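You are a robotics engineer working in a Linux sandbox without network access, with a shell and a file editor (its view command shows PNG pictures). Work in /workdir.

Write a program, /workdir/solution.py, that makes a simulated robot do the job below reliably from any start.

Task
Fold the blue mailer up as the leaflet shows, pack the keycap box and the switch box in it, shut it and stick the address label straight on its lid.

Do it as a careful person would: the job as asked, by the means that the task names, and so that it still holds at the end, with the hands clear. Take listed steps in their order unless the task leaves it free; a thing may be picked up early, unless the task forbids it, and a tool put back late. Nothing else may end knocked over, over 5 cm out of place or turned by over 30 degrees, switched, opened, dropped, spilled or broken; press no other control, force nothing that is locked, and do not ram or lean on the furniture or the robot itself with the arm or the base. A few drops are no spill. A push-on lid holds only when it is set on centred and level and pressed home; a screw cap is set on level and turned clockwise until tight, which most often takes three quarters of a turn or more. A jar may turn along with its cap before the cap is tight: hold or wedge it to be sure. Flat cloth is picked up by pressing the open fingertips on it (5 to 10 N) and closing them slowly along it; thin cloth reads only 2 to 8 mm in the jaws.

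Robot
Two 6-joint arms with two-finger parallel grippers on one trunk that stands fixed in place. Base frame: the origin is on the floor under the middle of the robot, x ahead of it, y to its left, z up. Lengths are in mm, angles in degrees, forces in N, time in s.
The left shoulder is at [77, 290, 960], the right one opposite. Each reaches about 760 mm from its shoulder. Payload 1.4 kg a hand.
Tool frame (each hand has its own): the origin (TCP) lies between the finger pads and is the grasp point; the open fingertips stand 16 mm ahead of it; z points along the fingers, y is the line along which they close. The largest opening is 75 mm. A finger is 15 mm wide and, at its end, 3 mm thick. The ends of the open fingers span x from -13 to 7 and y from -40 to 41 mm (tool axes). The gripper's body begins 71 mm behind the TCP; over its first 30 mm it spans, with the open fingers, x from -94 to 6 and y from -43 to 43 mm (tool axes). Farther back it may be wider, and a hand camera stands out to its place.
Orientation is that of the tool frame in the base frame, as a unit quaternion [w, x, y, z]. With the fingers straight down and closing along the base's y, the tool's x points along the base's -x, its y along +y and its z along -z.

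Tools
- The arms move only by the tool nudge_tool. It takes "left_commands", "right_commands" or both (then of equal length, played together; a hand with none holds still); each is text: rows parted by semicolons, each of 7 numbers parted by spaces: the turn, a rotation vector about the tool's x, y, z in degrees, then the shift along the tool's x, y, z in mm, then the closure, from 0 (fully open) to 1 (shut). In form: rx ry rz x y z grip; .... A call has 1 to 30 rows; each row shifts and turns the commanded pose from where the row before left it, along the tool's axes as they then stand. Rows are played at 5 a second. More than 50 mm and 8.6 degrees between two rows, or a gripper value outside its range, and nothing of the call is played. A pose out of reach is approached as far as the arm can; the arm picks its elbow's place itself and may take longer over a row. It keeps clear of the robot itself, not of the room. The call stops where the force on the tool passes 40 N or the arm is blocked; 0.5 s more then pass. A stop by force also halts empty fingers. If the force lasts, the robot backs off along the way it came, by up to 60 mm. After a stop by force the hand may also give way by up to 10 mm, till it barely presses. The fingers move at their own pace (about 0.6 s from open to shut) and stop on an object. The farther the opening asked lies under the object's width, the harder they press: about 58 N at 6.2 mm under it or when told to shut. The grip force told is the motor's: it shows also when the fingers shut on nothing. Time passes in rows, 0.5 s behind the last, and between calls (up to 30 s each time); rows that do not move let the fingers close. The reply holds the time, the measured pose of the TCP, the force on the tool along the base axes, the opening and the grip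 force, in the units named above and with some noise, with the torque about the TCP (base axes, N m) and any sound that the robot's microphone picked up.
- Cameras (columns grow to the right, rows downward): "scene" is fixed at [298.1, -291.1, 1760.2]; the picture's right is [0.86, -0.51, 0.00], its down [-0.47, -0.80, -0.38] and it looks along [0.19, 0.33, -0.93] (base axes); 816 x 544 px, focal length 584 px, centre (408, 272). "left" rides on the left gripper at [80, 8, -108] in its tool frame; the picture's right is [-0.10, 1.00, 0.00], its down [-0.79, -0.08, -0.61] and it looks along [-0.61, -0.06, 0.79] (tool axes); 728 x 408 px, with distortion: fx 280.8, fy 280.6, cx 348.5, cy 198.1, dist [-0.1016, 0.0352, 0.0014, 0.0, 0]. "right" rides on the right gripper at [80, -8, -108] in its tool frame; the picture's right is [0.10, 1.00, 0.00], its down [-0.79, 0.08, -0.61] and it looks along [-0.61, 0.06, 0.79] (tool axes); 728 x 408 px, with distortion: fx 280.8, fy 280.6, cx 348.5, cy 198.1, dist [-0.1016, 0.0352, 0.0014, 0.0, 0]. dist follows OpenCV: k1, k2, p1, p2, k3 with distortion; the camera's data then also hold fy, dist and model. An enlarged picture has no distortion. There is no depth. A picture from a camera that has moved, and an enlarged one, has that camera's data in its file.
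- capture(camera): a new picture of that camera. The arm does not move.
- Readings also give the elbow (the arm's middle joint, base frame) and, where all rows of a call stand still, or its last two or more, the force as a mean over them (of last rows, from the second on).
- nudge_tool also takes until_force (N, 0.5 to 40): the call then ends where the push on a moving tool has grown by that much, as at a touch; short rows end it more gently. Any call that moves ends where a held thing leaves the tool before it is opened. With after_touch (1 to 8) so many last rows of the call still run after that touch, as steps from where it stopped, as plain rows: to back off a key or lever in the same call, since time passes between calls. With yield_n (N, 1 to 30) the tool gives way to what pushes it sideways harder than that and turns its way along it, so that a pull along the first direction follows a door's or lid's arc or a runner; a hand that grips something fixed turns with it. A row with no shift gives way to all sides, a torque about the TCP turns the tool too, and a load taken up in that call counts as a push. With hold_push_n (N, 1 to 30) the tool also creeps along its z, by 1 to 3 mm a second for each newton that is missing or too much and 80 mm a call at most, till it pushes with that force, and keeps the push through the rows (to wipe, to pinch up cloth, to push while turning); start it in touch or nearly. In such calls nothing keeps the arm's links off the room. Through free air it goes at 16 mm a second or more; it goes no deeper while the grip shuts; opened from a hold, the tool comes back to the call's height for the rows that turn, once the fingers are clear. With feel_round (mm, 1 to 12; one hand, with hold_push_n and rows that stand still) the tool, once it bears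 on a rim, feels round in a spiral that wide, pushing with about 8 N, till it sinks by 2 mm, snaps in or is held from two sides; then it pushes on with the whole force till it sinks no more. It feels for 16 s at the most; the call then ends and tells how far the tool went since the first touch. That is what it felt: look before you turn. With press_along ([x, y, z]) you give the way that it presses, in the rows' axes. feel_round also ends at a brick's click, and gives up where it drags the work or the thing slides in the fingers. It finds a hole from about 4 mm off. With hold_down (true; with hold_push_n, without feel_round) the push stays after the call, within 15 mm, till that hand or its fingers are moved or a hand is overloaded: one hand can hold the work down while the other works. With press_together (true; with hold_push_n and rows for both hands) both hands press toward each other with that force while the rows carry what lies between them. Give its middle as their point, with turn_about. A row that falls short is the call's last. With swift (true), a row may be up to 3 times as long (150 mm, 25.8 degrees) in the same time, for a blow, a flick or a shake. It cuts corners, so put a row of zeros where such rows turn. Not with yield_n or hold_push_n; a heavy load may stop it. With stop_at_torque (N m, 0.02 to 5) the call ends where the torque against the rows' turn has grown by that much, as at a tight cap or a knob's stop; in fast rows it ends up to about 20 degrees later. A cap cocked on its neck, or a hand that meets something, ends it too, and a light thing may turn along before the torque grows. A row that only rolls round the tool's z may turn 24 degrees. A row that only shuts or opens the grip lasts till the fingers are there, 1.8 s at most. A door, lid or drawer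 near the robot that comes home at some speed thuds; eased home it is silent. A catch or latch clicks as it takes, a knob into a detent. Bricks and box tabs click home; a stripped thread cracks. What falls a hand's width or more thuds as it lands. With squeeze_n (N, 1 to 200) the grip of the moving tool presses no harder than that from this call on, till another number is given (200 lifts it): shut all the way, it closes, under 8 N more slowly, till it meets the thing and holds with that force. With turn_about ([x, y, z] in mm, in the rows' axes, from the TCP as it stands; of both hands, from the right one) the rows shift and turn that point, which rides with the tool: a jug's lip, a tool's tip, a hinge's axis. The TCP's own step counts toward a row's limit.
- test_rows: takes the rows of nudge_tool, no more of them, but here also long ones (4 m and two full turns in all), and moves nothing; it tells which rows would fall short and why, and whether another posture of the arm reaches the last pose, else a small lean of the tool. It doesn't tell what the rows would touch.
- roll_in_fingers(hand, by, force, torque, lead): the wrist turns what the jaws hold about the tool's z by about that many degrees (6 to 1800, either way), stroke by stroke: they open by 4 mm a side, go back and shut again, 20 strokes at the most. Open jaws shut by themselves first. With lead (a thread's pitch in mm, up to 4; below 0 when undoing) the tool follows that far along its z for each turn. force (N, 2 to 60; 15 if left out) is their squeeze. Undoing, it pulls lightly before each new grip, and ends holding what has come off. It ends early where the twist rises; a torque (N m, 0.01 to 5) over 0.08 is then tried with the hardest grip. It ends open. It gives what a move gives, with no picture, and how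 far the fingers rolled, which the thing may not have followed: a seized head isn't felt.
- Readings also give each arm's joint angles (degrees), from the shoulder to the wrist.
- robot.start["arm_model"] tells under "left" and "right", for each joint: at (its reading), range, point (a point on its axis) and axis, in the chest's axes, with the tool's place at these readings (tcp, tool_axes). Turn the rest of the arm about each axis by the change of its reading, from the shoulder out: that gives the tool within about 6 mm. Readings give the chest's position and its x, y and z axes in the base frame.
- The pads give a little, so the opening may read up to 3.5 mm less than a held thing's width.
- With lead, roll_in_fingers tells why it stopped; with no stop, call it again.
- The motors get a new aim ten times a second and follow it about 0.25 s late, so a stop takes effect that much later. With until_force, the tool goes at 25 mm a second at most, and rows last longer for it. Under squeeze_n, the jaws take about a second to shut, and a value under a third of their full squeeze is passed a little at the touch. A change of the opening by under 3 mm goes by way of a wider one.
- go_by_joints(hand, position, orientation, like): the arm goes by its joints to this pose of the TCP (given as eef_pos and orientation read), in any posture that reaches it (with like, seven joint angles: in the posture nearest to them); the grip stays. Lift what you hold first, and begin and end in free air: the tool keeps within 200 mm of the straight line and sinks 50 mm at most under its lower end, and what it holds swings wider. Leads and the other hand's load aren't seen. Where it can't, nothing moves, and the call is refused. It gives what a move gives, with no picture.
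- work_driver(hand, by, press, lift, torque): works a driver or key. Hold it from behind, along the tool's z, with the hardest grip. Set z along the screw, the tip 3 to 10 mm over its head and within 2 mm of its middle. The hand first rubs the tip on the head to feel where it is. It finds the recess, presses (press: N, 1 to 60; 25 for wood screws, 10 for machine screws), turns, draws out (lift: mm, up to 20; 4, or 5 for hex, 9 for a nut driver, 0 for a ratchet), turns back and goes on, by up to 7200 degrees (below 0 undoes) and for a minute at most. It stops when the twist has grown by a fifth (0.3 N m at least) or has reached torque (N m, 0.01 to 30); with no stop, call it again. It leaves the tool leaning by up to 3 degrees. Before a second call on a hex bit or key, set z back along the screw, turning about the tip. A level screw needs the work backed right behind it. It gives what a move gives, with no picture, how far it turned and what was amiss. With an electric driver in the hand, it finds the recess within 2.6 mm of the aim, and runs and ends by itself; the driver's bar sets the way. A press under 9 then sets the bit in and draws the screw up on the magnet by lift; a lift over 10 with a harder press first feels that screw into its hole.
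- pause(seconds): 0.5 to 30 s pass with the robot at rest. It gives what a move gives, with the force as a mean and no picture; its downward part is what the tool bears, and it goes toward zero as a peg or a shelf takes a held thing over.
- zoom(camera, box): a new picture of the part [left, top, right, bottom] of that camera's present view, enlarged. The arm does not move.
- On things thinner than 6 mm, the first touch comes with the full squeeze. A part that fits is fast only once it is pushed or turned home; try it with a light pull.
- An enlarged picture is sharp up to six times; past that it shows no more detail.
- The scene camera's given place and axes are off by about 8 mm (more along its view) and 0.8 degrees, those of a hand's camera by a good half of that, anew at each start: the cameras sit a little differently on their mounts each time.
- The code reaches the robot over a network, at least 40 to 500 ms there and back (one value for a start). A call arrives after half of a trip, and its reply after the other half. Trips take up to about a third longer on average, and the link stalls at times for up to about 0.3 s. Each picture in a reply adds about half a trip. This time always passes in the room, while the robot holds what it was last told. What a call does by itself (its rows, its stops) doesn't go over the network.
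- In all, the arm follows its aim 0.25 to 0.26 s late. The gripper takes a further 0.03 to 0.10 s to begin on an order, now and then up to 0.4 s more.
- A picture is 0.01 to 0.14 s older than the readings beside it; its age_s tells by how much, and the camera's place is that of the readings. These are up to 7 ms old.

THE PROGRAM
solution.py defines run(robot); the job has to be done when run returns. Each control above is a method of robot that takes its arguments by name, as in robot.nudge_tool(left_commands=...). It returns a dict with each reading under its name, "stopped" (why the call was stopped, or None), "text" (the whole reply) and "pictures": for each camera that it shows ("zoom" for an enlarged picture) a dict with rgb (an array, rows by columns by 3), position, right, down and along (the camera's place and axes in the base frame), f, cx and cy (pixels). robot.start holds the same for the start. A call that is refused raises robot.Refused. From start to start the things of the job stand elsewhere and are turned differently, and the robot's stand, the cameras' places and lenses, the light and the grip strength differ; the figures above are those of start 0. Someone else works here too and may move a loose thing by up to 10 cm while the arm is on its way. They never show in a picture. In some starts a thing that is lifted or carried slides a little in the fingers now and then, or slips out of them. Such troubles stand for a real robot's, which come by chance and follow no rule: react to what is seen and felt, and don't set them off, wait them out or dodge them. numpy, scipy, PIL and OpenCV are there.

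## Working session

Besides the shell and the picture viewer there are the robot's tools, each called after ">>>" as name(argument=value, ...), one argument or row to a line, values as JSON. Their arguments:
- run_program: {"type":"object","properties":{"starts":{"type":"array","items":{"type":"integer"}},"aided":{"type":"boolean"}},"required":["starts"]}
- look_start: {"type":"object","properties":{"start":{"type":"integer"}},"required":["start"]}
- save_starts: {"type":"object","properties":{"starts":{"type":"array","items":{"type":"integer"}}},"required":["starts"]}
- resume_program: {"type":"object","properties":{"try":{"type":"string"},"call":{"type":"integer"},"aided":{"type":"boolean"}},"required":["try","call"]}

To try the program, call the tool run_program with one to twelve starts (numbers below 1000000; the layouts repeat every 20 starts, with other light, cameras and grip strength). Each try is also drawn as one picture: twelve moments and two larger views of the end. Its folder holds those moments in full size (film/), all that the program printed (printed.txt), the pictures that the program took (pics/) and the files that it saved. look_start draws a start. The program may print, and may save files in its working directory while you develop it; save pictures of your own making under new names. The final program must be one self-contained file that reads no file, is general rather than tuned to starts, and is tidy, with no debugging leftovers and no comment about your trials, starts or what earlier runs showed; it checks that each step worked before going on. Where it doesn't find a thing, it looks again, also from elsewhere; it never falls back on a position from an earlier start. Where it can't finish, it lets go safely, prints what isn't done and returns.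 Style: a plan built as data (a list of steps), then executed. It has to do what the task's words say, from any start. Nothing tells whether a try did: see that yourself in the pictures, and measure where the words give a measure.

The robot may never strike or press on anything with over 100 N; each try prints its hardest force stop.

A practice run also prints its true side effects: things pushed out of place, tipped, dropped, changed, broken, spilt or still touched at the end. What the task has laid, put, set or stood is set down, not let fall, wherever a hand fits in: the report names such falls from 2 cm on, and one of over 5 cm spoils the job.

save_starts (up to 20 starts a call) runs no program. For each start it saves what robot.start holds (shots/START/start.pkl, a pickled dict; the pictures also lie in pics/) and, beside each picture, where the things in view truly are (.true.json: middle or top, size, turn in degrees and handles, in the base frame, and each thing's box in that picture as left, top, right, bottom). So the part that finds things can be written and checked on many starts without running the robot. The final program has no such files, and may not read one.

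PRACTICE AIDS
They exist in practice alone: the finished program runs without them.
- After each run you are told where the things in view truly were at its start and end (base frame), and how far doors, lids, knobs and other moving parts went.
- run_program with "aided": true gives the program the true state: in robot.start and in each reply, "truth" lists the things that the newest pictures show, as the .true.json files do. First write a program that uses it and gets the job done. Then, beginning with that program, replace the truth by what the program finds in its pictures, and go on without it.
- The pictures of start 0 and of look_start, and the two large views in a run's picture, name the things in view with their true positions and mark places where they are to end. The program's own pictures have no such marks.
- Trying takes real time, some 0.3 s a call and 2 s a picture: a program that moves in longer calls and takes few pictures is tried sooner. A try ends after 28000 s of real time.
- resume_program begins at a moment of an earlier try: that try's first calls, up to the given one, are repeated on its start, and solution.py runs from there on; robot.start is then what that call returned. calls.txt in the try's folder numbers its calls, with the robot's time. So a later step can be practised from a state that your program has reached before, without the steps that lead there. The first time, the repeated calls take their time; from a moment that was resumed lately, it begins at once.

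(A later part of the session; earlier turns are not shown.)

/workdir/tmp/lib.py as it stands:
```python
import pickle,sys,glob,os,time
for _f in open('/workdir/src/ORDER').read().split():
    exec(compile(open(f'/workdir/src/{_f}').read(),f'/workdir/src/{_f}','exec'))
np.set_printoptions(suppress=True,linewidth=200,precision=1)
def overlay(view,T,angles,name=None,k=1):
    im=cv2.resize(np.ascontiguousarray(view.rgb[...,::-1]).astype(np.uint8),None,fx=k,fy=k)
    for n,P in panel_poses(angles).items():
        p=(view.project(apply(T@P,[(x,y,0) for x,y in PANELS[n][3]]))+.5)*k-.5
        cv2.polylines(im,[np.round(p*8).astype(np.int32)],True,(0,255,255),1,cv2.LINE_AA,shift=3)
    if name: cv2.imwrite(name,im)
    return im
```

```bash
cd /workdir && cat src/model.py src/motion.py
```

```text
# ---------------------------------------------------------------- the mailer's cut
# Mailer frame: origin in the middle of the floor panel, x to the right, y to the back, z up.

CARD = 2.9


def both_halves(right_half):
    return right_half + [(-x, y) for x, y in right_half[::-1]]


def make_panels():
    """name: (parent, hinge point, hinge axis, outline), all as in the flat blank."""
    notch = [(10.5 * np.sin(a), -107.1 + 10.5 * np.cos(a)) for a in np.radians([12, 38, 64, 90])]
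    corner = [(43.2 + 21 * np.cos(a), 233.7 + 21 * np.sin(a)) for a in np.radians([0, 22.5, 45, 67.5, 90])]
    panels = {
        "floor": (None, None, None, both_halves([(80.25, -50.5), (80.25, 50.5)])),
        "front": ("floor", (0, -50.5, 0), (-1, 0, 0), both_halves(notch + [(76.85, -107.1), (76.85, -50.5)])),
        "back": ("floor", (0, 50.5, 0), (1, 0, 0), both_halves([(76.85, 50.5), (76.85, 107.3)])),
        "lid": ("back", (0, 107.3, 0), (1, 0, 0), both_halves([(69.3, 107.3), (69.3, 204.7)])),
        "tuck": ("lid", (0, 204.7, 0), (1, 0, 0), both_halves([(64.2, 204.7)] + corner)),
    }
    ear = [(76.85, 53.4), (118.6, 53.4), (122.6, 57.5), (122.6, 88.6), (97.5, 103.2), (76.85, 104.4)]
    sided = {
        "front ear": ("front", 76.85, [(x, -y) for x, y in ear[::-1]]),
        "back ear": ("back", 76.85, ear),
        "wing": ("lid", 69.1, [(69.1, 109.5), (76.8, 110.6), (82.4, 113.1), (91.5, 119.2), (100, 127.5),
                               (110.3, 140.5), (116, 150.4), (116, 180.9), (69.1, 197.8)]),
        "outer": ("floor", 80.25, [(80.25, -50.5), (85, -51.9), (137.3, -51.9), (137.3, 51.9), (85, 51.9), (80.25, 50.5)]),
        "top": ("outer", 137.3, [(137.3, -47.7), (144.05, -47.7), (144.05, 47.7), (137.3, 47.7)]),
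        "inner": ("top", 144.05, [(144.05, -47.7), (197.9, -44.5), (197.9, -10.3), (200.9, -7.7),
                                  (200.9, 7.7), (197.9, 10.3), (197.9, 44.5), (144.05, 47.7)]),
    }
    for side, s in (("left", -1), ("right", 1)):
        for name, (parent, x, outline) in sided.items():
            parent = f"{side} {parent}" if parent in sided else parent
            panels[f"{side} {name}"] = (parent, (s * x, 0, 0), (0, -s, 0), [(s * u, v) for u, v in outline[::s]])
    return panels


PANELS = make_panels()
CREASES = [name for name in PANELS if name != "floor"]


def panel_poses(angles):
    """For each panel, the pose that takes its flat points to their folded place."""
    poses = {}
    for name, (parent, point, axis, _) in PANELS.items():
        poses[name] = poses[parent] @ hinge(point, axis, angles.get(name, 0.0)) if parent else np.eye(4)
    return poses


def draw_blank():
    """A map of the flat blank in cells of half a millimetre; each holds its panel's number."""
    cells = np.full((1200, 1200), 255, np.uint8)
    for number, panel in enumerate(PANELS.values()):
        cv2.fillPoly(cells, [np.round(np.array(panel[3]) * 2 + 600).astype(np.int32)], number)
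    return cells


BLANK = draw_blank()


def panel_at(points):
    cells = np.clip(points[..., :2] * 2 + 600.5, 0, 1199).astype(int)
    return BLANK[cells[..., 1], cells[..., 0]]


def edge_samples(outline, step=5.0):
    """Pairs of points on both faces along an anticlockwise outline, the edge's direction, and whether it is a cut."""
    points, tangents = [], []
    for a, b in zip(np.array(outline), np.roll(outline, -1, axis=0)):
        count = max(1, round(np.linalg.norm(b - a) / step))
        for s in (np.arange(count) + 0.5) / count:
            for z in (-CARD / 2, CARD / 2):
                points.append([*(a + s * (b - a)), z])
                tangents.append([*unit(b - a), 0])
    return np.array(points), np.array(tangents), panel_at(points + np.cross(tangents, (0, 0, 1))) == 255


EDGES = {name: edge_samples(panel[3]) for name, panel in PANELS.items()}


def card_points(angles):
    """Points spread along all edges of the mailer."""
    return np.concatenate([apply(P, EDGES[name][0][::6]) for name, P in panel_poses(angles).items()])


# ---------------------------------------------------------------- moving the arms

STIFFNESS = np.radians([80, 80, 80, 10, 10, 10])    # N m per degree of lag
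JAWS = 75.0
TIP = np.array([0.5, 0, 16.0])


def yielding(side, q, force):
    """How far the joints trail their aim while the fingertips put a force on the world."""
    T, at, along = forward(side, q)
    return (cross(along, T[..., :3, :] @ (*TIP, 1) - at) * force).sum(-1).T / 1000 / STIFFNESS


class Trouble(Exception):
    """A step didn't come out as it should."""


class Stopped(Trouble):
    """An arm didn't play all its rows."""


class NoRoom(Trouble):
    def __str__(self):
        return "there is no room on the table for this"


class Aim:
    """A true tool pose, the opening of the jaws and the force that the fingertips are to put on the world."""

    def __init__(self, T, opening=0.0, force=(0, 0, 0)):
        self.T, self.opening, self.force = T, opening, np.asarray(force, float)

    def toward(self, other, s):
        return Aim(blend(self.T, other.T, s), (1 - s) * self.opening + s * other.opening,
                   (1 - s) * self.force + s * other.force)

    def but(self, shift=(0, 0, 0), opening=None, force=(0, 0, 0)):
        return Aim(pose(p=shift) @ self.T, self.opening if opening is None else opening, force)

    def back(self, distance):
        return Aim(self.T @ pose(p=(0, 0, -distance)), self.opening)

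    def placed(self, frame):
        return Aim(frame @ self.T, self.opening, frame[:3, :3] @ self.force)


class Arm:
    """One arm: its last reading and aim, the pose that its motors were told, its load and that load's origin, and its frame."""

    def __init__(self, side, reply):
        self.side, self.load, self.origin, self.frame = side, NO_LOAD, None, np.eye(4)
        self.read(reply)
        self.aim = Aim(read_pose(reply, side), self.opening)
        self.halt(reply)

    def halt(self, reply):
        """After a stop, the motors are told to stay about where the arm is."""
        self.told, self.aim, self.unsure = read_pose(reply, self.side), self.aim.but(), True
        self.wanted, self.sense, self.trim = self.q, np.zeros(6), np.zeros(6)

    def read(self, reply):
        self.q = inverse(self.side, read_pose(reply, self.side))[0]
        self.opening = reply[self.side + "_grip_width"]

    def row(self, aim, q):
        """The next row, led ahead of the joint readings q by what friction and the aim's force will take."""
        self.sense = np.clip(self.sense + (q - self.wanted) / 0.12, -1, 1)
        friction = np.array([0.25, 0.2, 0.5, 0.5, 0.53, 0.47]) + (0, 0.06, 0, 0, 0, 0) * np.abs(gravity_torque(self.side, q))
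        lead = q + self.sense * friction + self.trim + yielding(self.side, q, aim.force)
        told = forward(self.side, np.clip(lead, JOINT_RANGE[:, 0] + (3, 3, 22, 3, 3, 3), JOINT_RANGE[:, 1] - 3))[0]
        step = inv(self.told) @ told
        self.told, self.aim, self.wanted = told, aim, q
        return [*rotvec(step[:3, :3]), *step[:3, 3], np.clip(1 - aim.opening / JAWS, 0, 1)]


class Body:
    """Both arms, moved along true poses."""

    def __init__(self, robot):
        self.robot, self.belief = robot, Belief()
        self.arms = {side: Arm(side, robot.start) for side in SIGN}
        self.lenses = {name: View(name, picture) for name, picture in robot.start["pictures"].items()}
        self.gains = {name: white_balance(lens) for name, lens in self.lenses.items()}
        self.mounts = {side: inv(self.arms[side].told) @ self.lenses[side].told for side in SIGN}
        self.clicks = 0

    def tool(self, side):
        return self.belief.tool(side, self.arms[side].q)

    def lag(self, side):
        return np.linalg.norm(apply(self.tool(side), TIP) - apply(self.arms[side].aim.T, TIP))

    def take(self, reply):
        for arm in self.arms.values():
            arm.read(reply)
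        self.clicks += "click" in reply["text"]

    def reset(self, side, T):
        """Go to a pose as it is read, which also makes the motors' aim known."""
        arm = self.arms[side]
        x, y, z, w = Rotation.from_matrix(T[:3, :3]).as_quat()
        self.take(self.robot.go_by_joints(hand=side, position=T[:3, 3].tolist(), orientation=[w, x, y, z]))
        arm.told, arm.wanted, arm.sense, arm.unsure = T, inverse(side, T)[0], np.zeros(6), False
        arm.aim = Aim(self.belief.tool(side, arm.wanted), arm.aim.opening)

    def steps(self, side, aims, speed, by_joints):
        """The aims and joint readings, one for each row, along a way."""
        arm, out = self.arms[side], []
        last = Aim(self.belief.tool(side, arm.wanted), arm.aim.opening, arm.aim.force)
        last_q = arm.wanted
        for aim in aims:
            q = self.belief.joints(side, aim.T)
            D = inv(last.T) @ aim.T
            effort = max(np.linalg.norm(D[:3, 3]), 4 * np.linalg.norm(rotvec(D[:3, :3])), 4 * np.abs(q - last_q).max())
            count = int(max(effort / (0.2 * speed), np.linalg.norm(aim.force - last.force) / 5,
                            abs(aim.opening - last.opening) / min(25, 0.4 * speed))) + 1
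            for s in np.arange(1, count + 1) / count:
                between = last.toward(aim, s)
                out.append((between, last_q + s * (q - last_q) if by_joints else self.belief.joints(side, between.T)))
            last, last_q = aim, q
        return out

    def play(self, side, steps, **options):
        """Send the rows. Card that folds between the jaws can end a call as if it had slipped; the rest is then sent anew."""
        arm = self.arms[side]
        while steps:
            rows = np.array([arm.row(*step) for step in steps[:30]])
            swift = np.linalg.norm(rows[:, :3], axis=1).max() > 8.5 or np.linalg.norm(rows[:, 3:6], axis=1).max() > 49
            text = "; ".join(" ".join(f"{v:.4f}" for v in row) for row in rows)
            reply = self.robot.nudge_tool(swift=bool(swift), **{side + "_commands": text}, **options)
            self.take(reply)
            why = reply["stopped"] or ("out of reach" if "short by" in reply["text"] else "")
            if why:
                for halted in self.arms.values() if reply["stopped"] else [arm]:
                    halted.halt(reply)
                if "left the tool" not in why:
                    arm.aim = Aim(self.tool(side), arm.aim.opening)
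                    raise Stopped(f"the {side} arm was stopped ({why})")
            row = re.search(r"row (\d+)", why)
            steps = steps[int(row.group(1)) if row else 30:]

    def move(self, side, aims, speed, by_joints=False):
        self.play(side, self.steps(side, aims, speed, by_joints))

    def balls(self, side, aim=None):
        aim = aim or self.arms[side].aim
        return arm_balls(side, inverse(side, aim.T)[0], aim.opening, self.arms[side].load)

    def travel(self, side, aim, blocks, speed=300.0):
        """Take a hand to an aim through free air, round the blocks and the other arm."""
        arm, now = self.arms[side], self.arms[side].aim
        if inverse(side, aim.T)[1] < -2 or clearance(self.balls(side, aim), [TABLE] + TRUNK, self.balls(OTHER[side])) < 0:
            raise Trouble(f"the {side} hand can't get there")
        way = route(side, inverse(side, now.T)[0], inverse(side, aim.T)[0], {now.opening, aim.opening},
                    arm.load, [TABLE] + TRUNK + blocks, self.balls(OTHER[side]))
        if way is None:
            raise Trouble(f"there is no clear way for the {side} hand")
        stops = [Aim(forward(side, q)[0], aim.opening) for q in way[:-1] for _ in range(2)]
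        self.move(side, stops + [aim], speed, by_joints=True)
        if arm.unsure:
            self.reset(side, arm.told)
            self.move(side, [aim], speed)
        self.belief.loosen(side + " offset", 0.07)

    def settle(self, side, within=1.0):
        """Take out what friction has left between a free hand and its aim."""
        arm = self.arms[side]
        q = self.belief.joints(side, arm.aim.T)
        for _ in range(3):
            if self.lag(side) < within:
                break
            short = np.sign(q - arm.q) == np.sign(arm.sense)
            arm.trim = np.clip(np.where(short, arm.trim + (q - arm.q), 0), -1, 1)
            arm.wanted = arm.q
            self.play(side, [(arm.aim, q)])
        arm.trim = np.zeros(6)

    def picture(self, name, points=None, margin=0.0):
        """A new picture in which the arms are marked; with points, enlarged to hold them and a margin."""
        if points is None:
            picture = self.robot.capture(camera=name)["pictures"][name]
        else:
            lens = self.lenses[name]
            camera = self.camera(lens) if name == "scene" else self.tool(name) @ self.mounts[name]
            points = np.concatenate([np.add(points, shift) for shift in np.r_[np.eye(3), -np.eye(3)] * margin])
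            pixels = lens.project(apply(inv(camera), points))
            half = lens.size / 2 * np.clip((np.ptp(pixels, axis=0) / lens.size).max(), 1 / 6, 1)
            middle = np.clip((pixels.min(0) + pixels.max(0)) / 2, half, lens.size - half)
            box = [int(round(v)) for v in (*(middle - half), *(middle + half))]
            picture = self.robot.zoom(camera=name, box=box)["pictures"]["zoom"]
        view = View(name, picture, None if name == "scene" else self.arms[name].q, self.gains[name])
        for side, arm in self.arms.items():
            balls = shading_balls(side, inverse(side, self.tool(side))[0], arm.opening)
            view.cover(apply(inv(self.camera(view)), balls[:, :3]), balls[:, 3])
        return view

    def camera(self, view):
        return self.belief.camera(view)()

    def see_fingertips(self, side):
        """Learn how the hand's camera sits from where it sees the open fingertips, with the blank behind them."""
        arm, mount = self.arms[side], self.mounts[side]
        frame = [(x, y, z) for x, z in ((20, 25), (-5, -15)) for y in (-58, 58)]
        view = self.picture(side, apply(self.tool(side), frame))
        tips = np.array([(5.6, s * (arm.opening / 2 + 1.0), 15.7) for s in (-1, 1)])
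        guesses, behind = (view.project(apply(inv(mount), tips - (0, 0, back))) for back in (0, 20))
        found = [find_fingertip(view, guess, unit(guess - root)) for guess, root in zip(guesses, behind)]

        def miss(x):
            return (view.project(apply(inv(mount @ twist(self.belief.get(side + " mount", x))), tips)) - found).ravel()

        return all(tip is not None for tip in found) and self.belief.observe(miss, 0.15 * view.focal[0] / 150)

    def wait(self, seconds):
        self.take(self.robot.pause(seconds=seconds))
```

```bash
cd /workdir && cat tmp/dev.py; cat show; cat sum; cat tmp/lk.py; cat runs/113_start10/printed.txt | cut -c1-260
```

```text
# ---- development helpers
import pickle,time,os,sys,traceback
np.set_printoptions(suppress=True,linewidth=200,precision=1)
cv2.setNumThreads(1)
_out=open('log.txt','w');L,R='left','right'
def say(*a): print(*a,file=_out,flush=True)
SHORT={'front wall':'front','back wall':'back','lid':'lid','tuck flap':'tuck'}
for _s in SIGN:
    for _a,_b in [('front ear','front ear'),('back ear','back ear'),('lid wing','wing'),('outer wall','outer'),('wall top','top'),('inner wall','inner')]: SHORT[f'{_s} {_a}']=f'{_s} {_b}'
def abbr(n): return ''.join(w[0] for w in n.split()).upper() if ' ' in n else n
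class Spy:
    def __init__(self,robot,n=0):
        self.r=robot;self.n=n;self.start=self.reply=robot.start;self.Refused=robot.Refused;self.t=0;self.fresh={}
    def __getattr__(self,k):
        f=getattr(self.r,k)
        def g(**kw):
            self.n+=1
            r=self.reply=f(**kw);self.t=r.get('t',self.t)
            if r.get('pictures'): self.fresh={t['name']:t for t in r.get('truth',[])}
            odd=[l for l in r['text'].splitlines() if k in('nudge_tool','go_by_joints','pause') and not l.startswith(('t:','left_','right_','chest','left joints allow','right joints allow','stops so far'))]
            if odd: say('   !',self.n,odd)
            return r
        return g
    def angles(self):
        A={SHORT[n[12:]]:t['now'] for n,t in self.fresh.items() if n[12:] in SHORT};m=self.fresh.get('blue mailer')
        for n,t in self.fresh.items():
            if n.endswith(' ear') and m and n.split()[3] not in A:
                s,w=n.split()[2:4];v=rot((0,0,-m['yaw']))@t['axis']*SIGN[s]*(1 if w=='back' else -1);A[w]=np.degrees(np.arctan2(v[2],v[1]*(1 if w=='back' else -1)))
        return A
def ints(v): return ','.join(f'{x:.0f}' for x in v)
def cmp(b,label=''):
    m=b.robot.fresh.get('blue mailer');A=b.robot.angles();B=b.belief;last=b.__dict__.setdefault('shown',{})
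    e=f"err {ints(B.get('mailer')-(*m['centre'][:2],m['yaw']))}"+(f" TILT {m['tilt']}" if m['tilt']>1 else '') if m else ''
    show=[k for k,v in B.angles().items() if abs(v-last.get(k,0))>2.5 or abs(A.get(k,v)-v)>3.5]
    say(' ',b.robot.n,label,ints(B.get('mailer')),e,' '.join(f'{abbr(k)}={b.angle(k):.0f}'+(f'/{A[k]:.0f}' if k in A else '') for k in show));last.update({k:b.angle(k) for k in show})
def hpeek(b,side,label='',w=80):
    b.picture(side,apply(b.tool(side),[(x,y,z) for x,z in((25,30),(-15,-15)) for y in(-w,w)]));cmp(b,f'hpeek {label} w={b.arms[side].opening}')
def peek(b,label=''): b.picture('scene',b.card(),40);cmp(b,f'peek {label}')
def where(b,side,label=''):
    a=b.arms[side];M=inv(a.frame)
    say('    ',side,label,'aim',ints(apply(M@a.aim.T,TIP)),'is',ints(apply(M@b.tool(side),TIP)),'lag',inverse(side,a.told)[0]-a.q,'w',a.opening,'F',ints(b.robot.reply.get(side+'_wrist_force',[])))
CLS={k:globals()[k] for k in('Block','Clutter','Job','Arm','Aim','Belief','View','Fit')}
def dump(o):
    if type(o).__name__ in CLS: return ('@',type(o).__name__,{k:dump(v) for k,v in o.__dict__.items() if k not in('robot','rgb','open')})
    if isinstance(o,dict): return {k:dump(v) for k,v in o.items()}
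    if isinstance(o,list): return [dump(v) for v in o]
    return o.astype(np.float32) if isinstance(o,np.ndarray) and o.size>20000 else o
def undump(o):
    if isinstance(o,tuple) and len(o)==3 and isinstance(o[0],str) and o[0]=='@':
        c=CLS[o[1]];x=c.__new__(c);x.__dict__.update({k:undump(v) for k,v in o[2].items()});return x
    if isinstance(o,dict): return {k:undump(v) for k,v in o.items()}
    if isinstance(o,list): return [undump(v) for v in o]
    return o
import gzip
def save(b,name):
    with gzip.open(f'ck_{name}.pkl','wb',1) as f: pickle.dump((b.robot.n,dump(b)),f)
    r=b.robot.reply
    open(f'ck_{name}.key','w').write(repr([float(b.robot.t),*[float(v) for a in b.arms.values() for v in a.q]]))
def auto(robot):
    import glob
    r=robot.start
    if 'left_eef_pos' not in r: r=robot.pause(seconds=0.5);extra=1
    else: extra=0
    q=np.concatenate([inverse(s,read_pose(r,s))[0] for s in SIGN])
    d,k=min((round(np.abs(np.array(eval(open(k).read()))[1:]-q).max(),1),k) for k in glob.glob('/workdir/runs/*/ck_*.key') if not FROM or int(k.split('ck_')[1][:-4]) in FROM)
    run,name=k.split('/')[-2],int(k.split('ck_')[1][:-4]);b=load(robot,run,name);b.robot.n+=extra;b.robot.t=r['t']
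    if d>0.3: say('BAD MATCH',d,k)
    return b,name
FROM=()
def load(robot,run,name):
    Arm.unsure=False;Belief.locked=set()
    n,d=pickle.load(gzip.open(f'/workdir/runs/{run}/ck_{name}.pkl'));b=undump(d);b.robot=Spy(robot,n);b.doubts=[{}];return b
_pics=open('looks.pkl','wb')
def _wrap():
    look,picture,pinch,best=Bench.look,Body.picture,Bench.pinch,Bench.best_site
    def look2(b,name,*a,**k):
        r=look(b,name,*a,**k);f=b.belief.fit;cmp(b,f"{name[0]}{'' if r else ' UNSEEN'} {f.found}-{f.clashes}");return r
    def picture2(b,*a,**k):
        v=picture(b,*a,**k);pickle.dump(dict(n=b.robot.n,view=dump(v),gain=b.gains[v.name],open=cv2.imencode('.png',v.open)[1],belief=dump(b.belief),truth=b.robot.fresh,tools={s:b.tool(s) for s in SIGN}),_pics);_pics.flush();return v
    def pinch2(b,side,*a):
        w=pinch(b,side,*a)
        if PINCH: where(b,side,f'pinch {b.robot.n}')
        return w
    def best2(b,*a,**k):
        r=best(b,*a,**k)
        if r and sys._getframe(2).f_code.co_name=='carry' or r and r[1]<-3 and sys._getframe(2).f_code.co_name=='bring': say('   site',ints(r[0]),round(r[1]))
        return r
    Bench.look,Body.picture,Bench.pinch,Bench.best_site=look2,picture2,pinch2,best2
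    ch=Job.choose
    def ch2(b,*a,**k): r=ch(b,*a,**k);say('   chose',str(r).replace(' ','').replace('np.float64',''));return r
    Job.choose=ch2
_wrap();PINCH=1
def steps(b,first=0,last=99,tries=1):
    for i,(name,f,args) in list(enumerate(PLAN))[first:last+1]:
        say(f'## {i} {name} call {b.robot.n} t {b.robot.t} cpu {time.process_time():.0f}')
        if i>2: save(b,i)
        for k in range(tries):
            try:
                if k: b.recover()
                f(b,*args);b.doubts=[{}];break
            except Exception as e: b.cramped=isinstance(e,NoRoom);say('TROUBLE',i,repr(e),[f'{x.name}:{x.line[:40]}' for x in traceback.extract_tb(e.__traceback__)[1:4]])
        else: peek(b,'failed');return
    say(f'## {i+1} DONE call {b.robot.n} t {b.robot.t} cpu {time.process_time():.0f}');save(b,i+1);return 'ok'
def trace(b,side,l,*names):
    b.picture(side);m=b.robot.fresh.get('blue mailer',dict(centre=[0]*3,yaw=0,tilt=0));a=b.arms[side];M=inv(a.frame);w=a.opening;A=b.robot.angles()
    say('  ',b.robot.n,l,'aim',ints(apply(M@a.aim.T,TIP)),'is',ints(apply(M@b.tool(side),TIP)),'w',w,*[f'{abbr(n)}={A.get(n,-99):.0f}' for n in names],ints(m['centre']),m['yaw'],m['tilt'])
def stepwise(test,*names):
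    st=Bench.stroke
    def st2(b,side,aims,speed=80.):
        if test(side,aims,speed):
            for i,a in enumerate(aims): st(b,side,[a],speed);trace(b,side,i,*names)
        else: st(b,side,aims,speed)
    Bench.stroke=st2
def _wrap2():
    reset=Body.reset
    def r2(b,side,T):
        a=b.arms[side]
        if b.robot.n>3: say('   RESET',b.robot.n,side,inverse(side,a.told)[0]-a.q)
        reset(b,side,T)
    Body.reset=r2
_wrap2()
def relock(b):
    b.belief.locked=set()
    for s in SIGN:
        for c,a in zip([f'{s} {p}' for p in('outer','top','inner','front ear','back ear')]+['back'],(89.6,83,96,89.5,89.5,90.5)): b.belief.lock(c,a)
#!/bin/bash
# show logs of the newest batch (or batch $B), from step $1 on, for starts $2...
cd /workdir; n=${B:-$(ls runs | tail -1 | cut -c1-3)}; from=$1; shift; date
for d in $(if [ $# = 0 ]; then ls -d runs/${n}_*; else for s in "$@"; do echo runs/${n}_start$s; done; fi); do echo "=== $d"; sed -n "/^## $from /,/^## ${TO:-99} /p" $d/log.txt | grep -Ev "${SKIP:-XXXX}" | cut -c1-${W:-200}; done
#!/bin/bash
cd /workdir; n=${B:-$(ls runs | tail -1 | cut -c1-3)}; date
for d in runs/${n}_*; do echo "${d#runs/}: $(grep '^##' $d/log.txt | tail -1)"; grep -E 'TROUBLE|^   !' $d/log.txt | grep -v "heard: click'\]\|left the tool" | cut -c1-${W:-230} | sed 's/^ */      /'; done
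# python3 tmp/lk.py run:call[,call..] ...  -> tmp/a.png  (belief before in yellow, after refit in green; RAW=1 none)
exec(open('/workdir/tmp/lib.py').read());import gzip
CLS={k:globals()[k] for k in('Block','Clutter','Job','Arm','Aim','Belief','View','Fit')}
def undump(o):
    if isinstance(o,tuple) and len(o)==3 and isinstance(o[0],str) and o[0]=='@':
        c=CLS[o[1]];x=c.__new__(c);x.__dict__.update({k:undump(v) for k,v in o[2].items()});return x
    if isinstance(o,dict): return {k:undump(v) for k,v in o.items()}
    if isinstance(o,list): return [undump(v) for v in o]
    return o
def rdir(run): a,b=run.split('_');return f'/workdir/runs/{int(a):03d}_start{b}'
def ck(run,n): return undump(pickle.load(gzip.open(f'{rdir(run)}/ck_{n}.pkl'))[1])
def looks(run):
    d=rdir(run);f=open(d+'/looks.pkl','rb');out=[]
    while True:
        try: out.append(pickle.load(f))
        except Exception: break
    pics=sorted(p for p in glob.glob(d+'/pics/*.png') if not os.path.basename(p).startswith('000'))[-len(out):]
    res={}
    for e,p in zip(out,pics): e['file']=p;res[e['n']]=e
    return res
def get(e):
    v=undump(e['view']);v.rgb=(cv2.imread(e['file'])[...,::-1]*e['gain']).astype(np.float32);v.open=cv2.imdecode(e['open'],0)
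    return v,undump(e['belief'])
def draw(im,v,B,col):
    T=inv(B.camera(v)())@B.mailer()
    for n,P in panel_poses(B.angles()).items():
        p=v.project(apply(T@P,[(x,y,0) for x,y in PANELS[n][3]]));cv2.polylines(im,[np.round(p*8).astype(np.int32)],True,col,1,cv2.LINE_AA,shift=3)
def montage(ims,w=520,cols=3):
    h=int(w*.6);ims=[cv2.resize(i,(w,h),interpolation=cv2.INTER_AREA) for i in ims];cols=min(cols,len(ims))
    while len(ims)%cols: ims.append(ims[0]*0)
    cv2.imwrite('/workdir/tmp/a.png',np.vstack([np.hstack(ims[i:i+cols]) for i in range(0,len(ims),cols)]))
if __name__=='__main__' and sys.argv[0].endswith('lk.py'):
    ims=[]
    for a in sys.argv[1:]:
        run,calls=a.split(':');E=looks(run);K=list(E)
        for c in calls.split(','):
            ks=[K[int(c)]] if c[0]=='-' else [k for k in K if int(c.split('-')[0])<=k<=int(c.split('-')[-1])]
            for k in ks:
                v,B=get(E[k]);im=np.ascontiguousarray(v.rgb[...,::-1].clip(0,255)).astype(np.uint8)
                if not os.environ.get('RAW'):
                    im[v.open==0]//=2;draw(im,v,B,(0,255,255))
                    if os.environ.get('FIT') and B.see_mailer(v): draw(im,v,B,(0,255,0))
                cv2.putText(im,f'{run}:{k}',(5,22),0,.7,(255,255,255),2);ims.append(im)
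    montage(ims,int(os.environ.get('W',520)),int(os.environ.get('C',3)))
```

```bash
cd /workdir && cat runs/113_start10/log.txt | cut -c1-220; ls runs/113_start10 runs/113_start10/film; echo; cut -c1-200 runs/112_start10/log.txt | head -60; grep -n "def shut" -A45 runs/112_start10/solution.py | head -90; grep -n "def tuck_sweep" -A8 runs/112_start10/solution.py
```

```text
## 15 fold the tuck flap over call 301 t 611.5 cpu 1
   chose (57,'left')
  303 r 82-18 373,67,-97 err 4,1,0 back=90/86 LI=96 RI=96/96
     right pinch 306 aim 56,48,109 is 54,50,111 lag [ 0.2  0.5 -0.  -0.3  0.3  0.3] w 2.1 F -3,-2,0
   site 373,67,-97 16
  308 s 155-7 374,66,-97 err 6,0,0 lid=21/20
  314 r UNSEEN 53-26 374,66,-97 err 16,-2,-5 TILT 5 front=85/80 lid=10/15 tuck=66/18
  316 s 210-29 354,77,-86 err 6,1,0 tuck=10/11
  318 r UNSEEN 182-5 354,77,-86 err 6,1,-0 
  320 s 252-8 354,78,-86 err 6,2,-0 
TROUBLE 15 Trouble('the tuck flap sprang back') ['fold_tuck:self.confirm(other, ["tuck"], 50, 100, "', 'confirm:raise Trouble(complaint)']
  321 peek failed 354,78,-86 err 6,2,-0 
runs/113_start10:
calls.txt
ck_15.key
ck_15.pkl
film
film.png
log.txt
looks.pkl
pics
printed.txt
solution.py

runs/113_start10/film:
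00_611s.png
01_611s.png
02_611s.png
03_643s.png
04_643s.png
05_643s.png
06_643s.png
07_643s.png
08_643s.png
09_654s.png
10_654s.png
11_654s.png

## 15 shut the lid call 301 t 611.5 cpu 1
   chose (-48,57,'left')
  303 l UNSEEN 64-19 373,68,-97 err 4,2,0 
     left pinch 308 aim -56,55,109 is -55,49,107 lag [ 0.1  0.3 -0.4  0.2 -0.4  0. ] w 2.2 F -1,-0,-0
   site 373,68,-97 15
  310 r 95-2 371,68,-97 err 11,1,0 LI=100/96
   312 right aim 48,56,108 is 53,52,99 w 47.9 lid=1 tuck=4 LW=0 RW=127 360,69,742 -97.0 0
     right pinch 313 aim 46,48,108 is 50,44,99 lag [ 0.3 -1.1  0.1 -1.4  0.3  0.2] w 19.2 F 2,-1,1
  316 l UNSEEN 27-9 371,68,-97 err 12,-3,3 RW=170/172
   318 left aim -48,56,107 is -51,54,105 w 48.3 lid=2 tuck=4 LW=141 RW=172 357,72,742 -101.0 0
     left pinch 319 aim -46,48,107 is -49,46,104 lag [ 0.6 -0.8 -0.  -0.4 -0.9  1. ] w 19.6 F 7,2,-1
   323 right aim 46,31,104 is 49,28,99 w 4.3 lid=16 tuck=4 LW=96 RW=172 358,74,744 -99.0 2
  324 s 118-41 370,74,-99 err 12,-0,-0 TILT 2 front=78/84 lid=19/16 LW=96/96
   327 left aim -15,10,119 is -13,2,129 w 44.6 lid=17 tuck=103 LW=96 RW=172 357,70,742 -99.0 0
   331 close0 aim -15,-3,105 is -13,-0,111 w 49.4 lid=15 tuck=116 LW=96 RW=103 front=86 355,70,741 -99.0 0
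   333 close1 aim -15,-13,90 is -12,-11,98 w 49.4 lid=30 tuck=116 LW=96 RW=103 front=86 357,69,741 -99.0 0
   335 close2 aim -15,-18,78 is -10,-12,88 w 49.3 lid=41 tuck=116 LW=96 RW=103 front=86 362,66,741 -99.0 0
   337 close3 aim -15,-21,66 is -10,-14,77 w 49.3 lid=51 tuck=116 LW=96 RW=103 front=86 365,65,741 -98.0 0
   339 close4 aim -15,-27,70 is -8,-3,93 w 49.3 lid=35 tuck=116 LW=96 RW=103 front=86 368,62,741 -98.0 0
   341 close5 aim -15,-35,75 is -6,5,99 w 55.4 lid=19 tuck=105 LW=96 RW=103 front=86 365,61,741 -98.0 0
   343 close6 aim -15,-44,64 is -5,0,88 w 70.8 lid=22 tuck=93 LW=96 RW=103 front=86 365,61,741 -98.0 0
   345 close7 aim -15,-44,62 is -5,4,77 w 70.8 lid=24 tuck=104 LW=96 RW=103 front=86 364,61,741 -99.0 0
  349 s UNSEEN 0-227 370,74,-99 err 66,-271,-120 TILT 21 front=78/85 lid=90/10 tuck=88/89 LI=100/96 RW=95/103
## 16 DONE call 349 t 704.0 cpu 4
2047:    def shut(self):
2048-        """Fold the wings and the tuck flap in, and lead the lid down with the flap bent till it is inside the front wall."""
2049-        def work(lean, other_lean, side):
2050-            held, leaning = lid_grip(side, lean, 90), wing_grip(OTHER[side], other_lean, 20)
2051-            return [(OTHER[side], wing_sweep(OTHER[side], other_lean)[::2] + [leaning], held),
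2052-                    (side, wing_sweep(side, lean)[::2] + tuck_sweep(side, 20), leaning), (side, lid_closing(side), None)]
2053-
2054-        lean, other_lean, side = self.choose(work, LID_LEANS, LID_LEANS, SIGN)
2055-        other, sweep = OTHER[side], tuck_sweep(side, 20)
2056-        self.bring(work(lean, other_lean, side), lid_hold(side, lean, self.belief.angles()))
2057-        self.fold_wing(other, other_lean)
2058-        self.fold_wing(side, lean)
2059-        self.wait(2)
2060-        self.leave(side)
2061-        self.belief.expect(side + " wing", 97, 5)
2062-        self.stroke(other, [wing_grip(other, other_lean, 20)])
2063-        self.belief.expect("lid", 18, 3)
2064-        self.belief.loosen("mailer", (4, 4, 2))
2065-        self.look("scene")
2066-        self.reach(side, sweep)
2067-        self.stroke(side, sweep, 70)
2068-        self.exits[side] = [(0, 0, 0), (0, 0, 60)]
2069-        self.leave(other)
2070-        self.belief.expect(other + " wing", 100, 5)
2071-        self.belief.expect("tuck", 113, 5)
2072-        self.park(other)
2073-        self.stroke(side, lid_closing(side), 60)
2074-        self.wait(5)
2075-        self.leave(side)
2076-        for crease, angle, spread in (("lid", 90, 6), ("tuck", 88, 0.1), ("left wing", 95, 0.1), ("right wing", 95, 0.1)):
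2077-            self.belief.expect(crease, angle, spread)
2078-        self.belief.loosen("mailer", (12, 12, 4))
2079-        self.unshade(self.card())
2080-        self.look("scene")
2081-        if self.angle("lid") + self.angle("back") < 176:
2082-            raise Trouble("the lid isn't shut")
2083-
2084-    def sight_label(self):
2085-        for view, site in self.views_of_table():
2086-            label, match = find_label(view, self.camera(view), standing(site, FEEDER[2]), 420, np.arange(-180, 180, 6), True)
2087-            if match > 0.72:
2088-                self.things.update(feeder=feeder_block(label), label=Block(label, (*LABEL, 10)))
2089-                return
2090-        raise Trouble("the label isn't in sight")
2091-
2092-    def pick_label(self, side, stance):
1226:def tuck_sweep(side, lid):
1227-    way = [hand(side, on("tuck", 15, 241.7, {"back": 90, "lid": lid, "tuck": tuck}, 2.5), (90, 10 - lid + tuck / 5, 25), 56, -1)
1228-           for tuck in (-22, 15, 45, 75, 100, 113)]
1229-    return [way[0].but((0, 0, 40))] + way + [over_tuck(side, lid, 113)]
1230-
1231-
1232-def on_lid(side, lid, tilt, opening, force=0.0):
1233-    return hand(side, on("lid", 15, 167.7, {"back": 90, "lid": lid}, 1.5), (90, tilt, 25), opening, 1, (0, 0, -force))
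1234-
```

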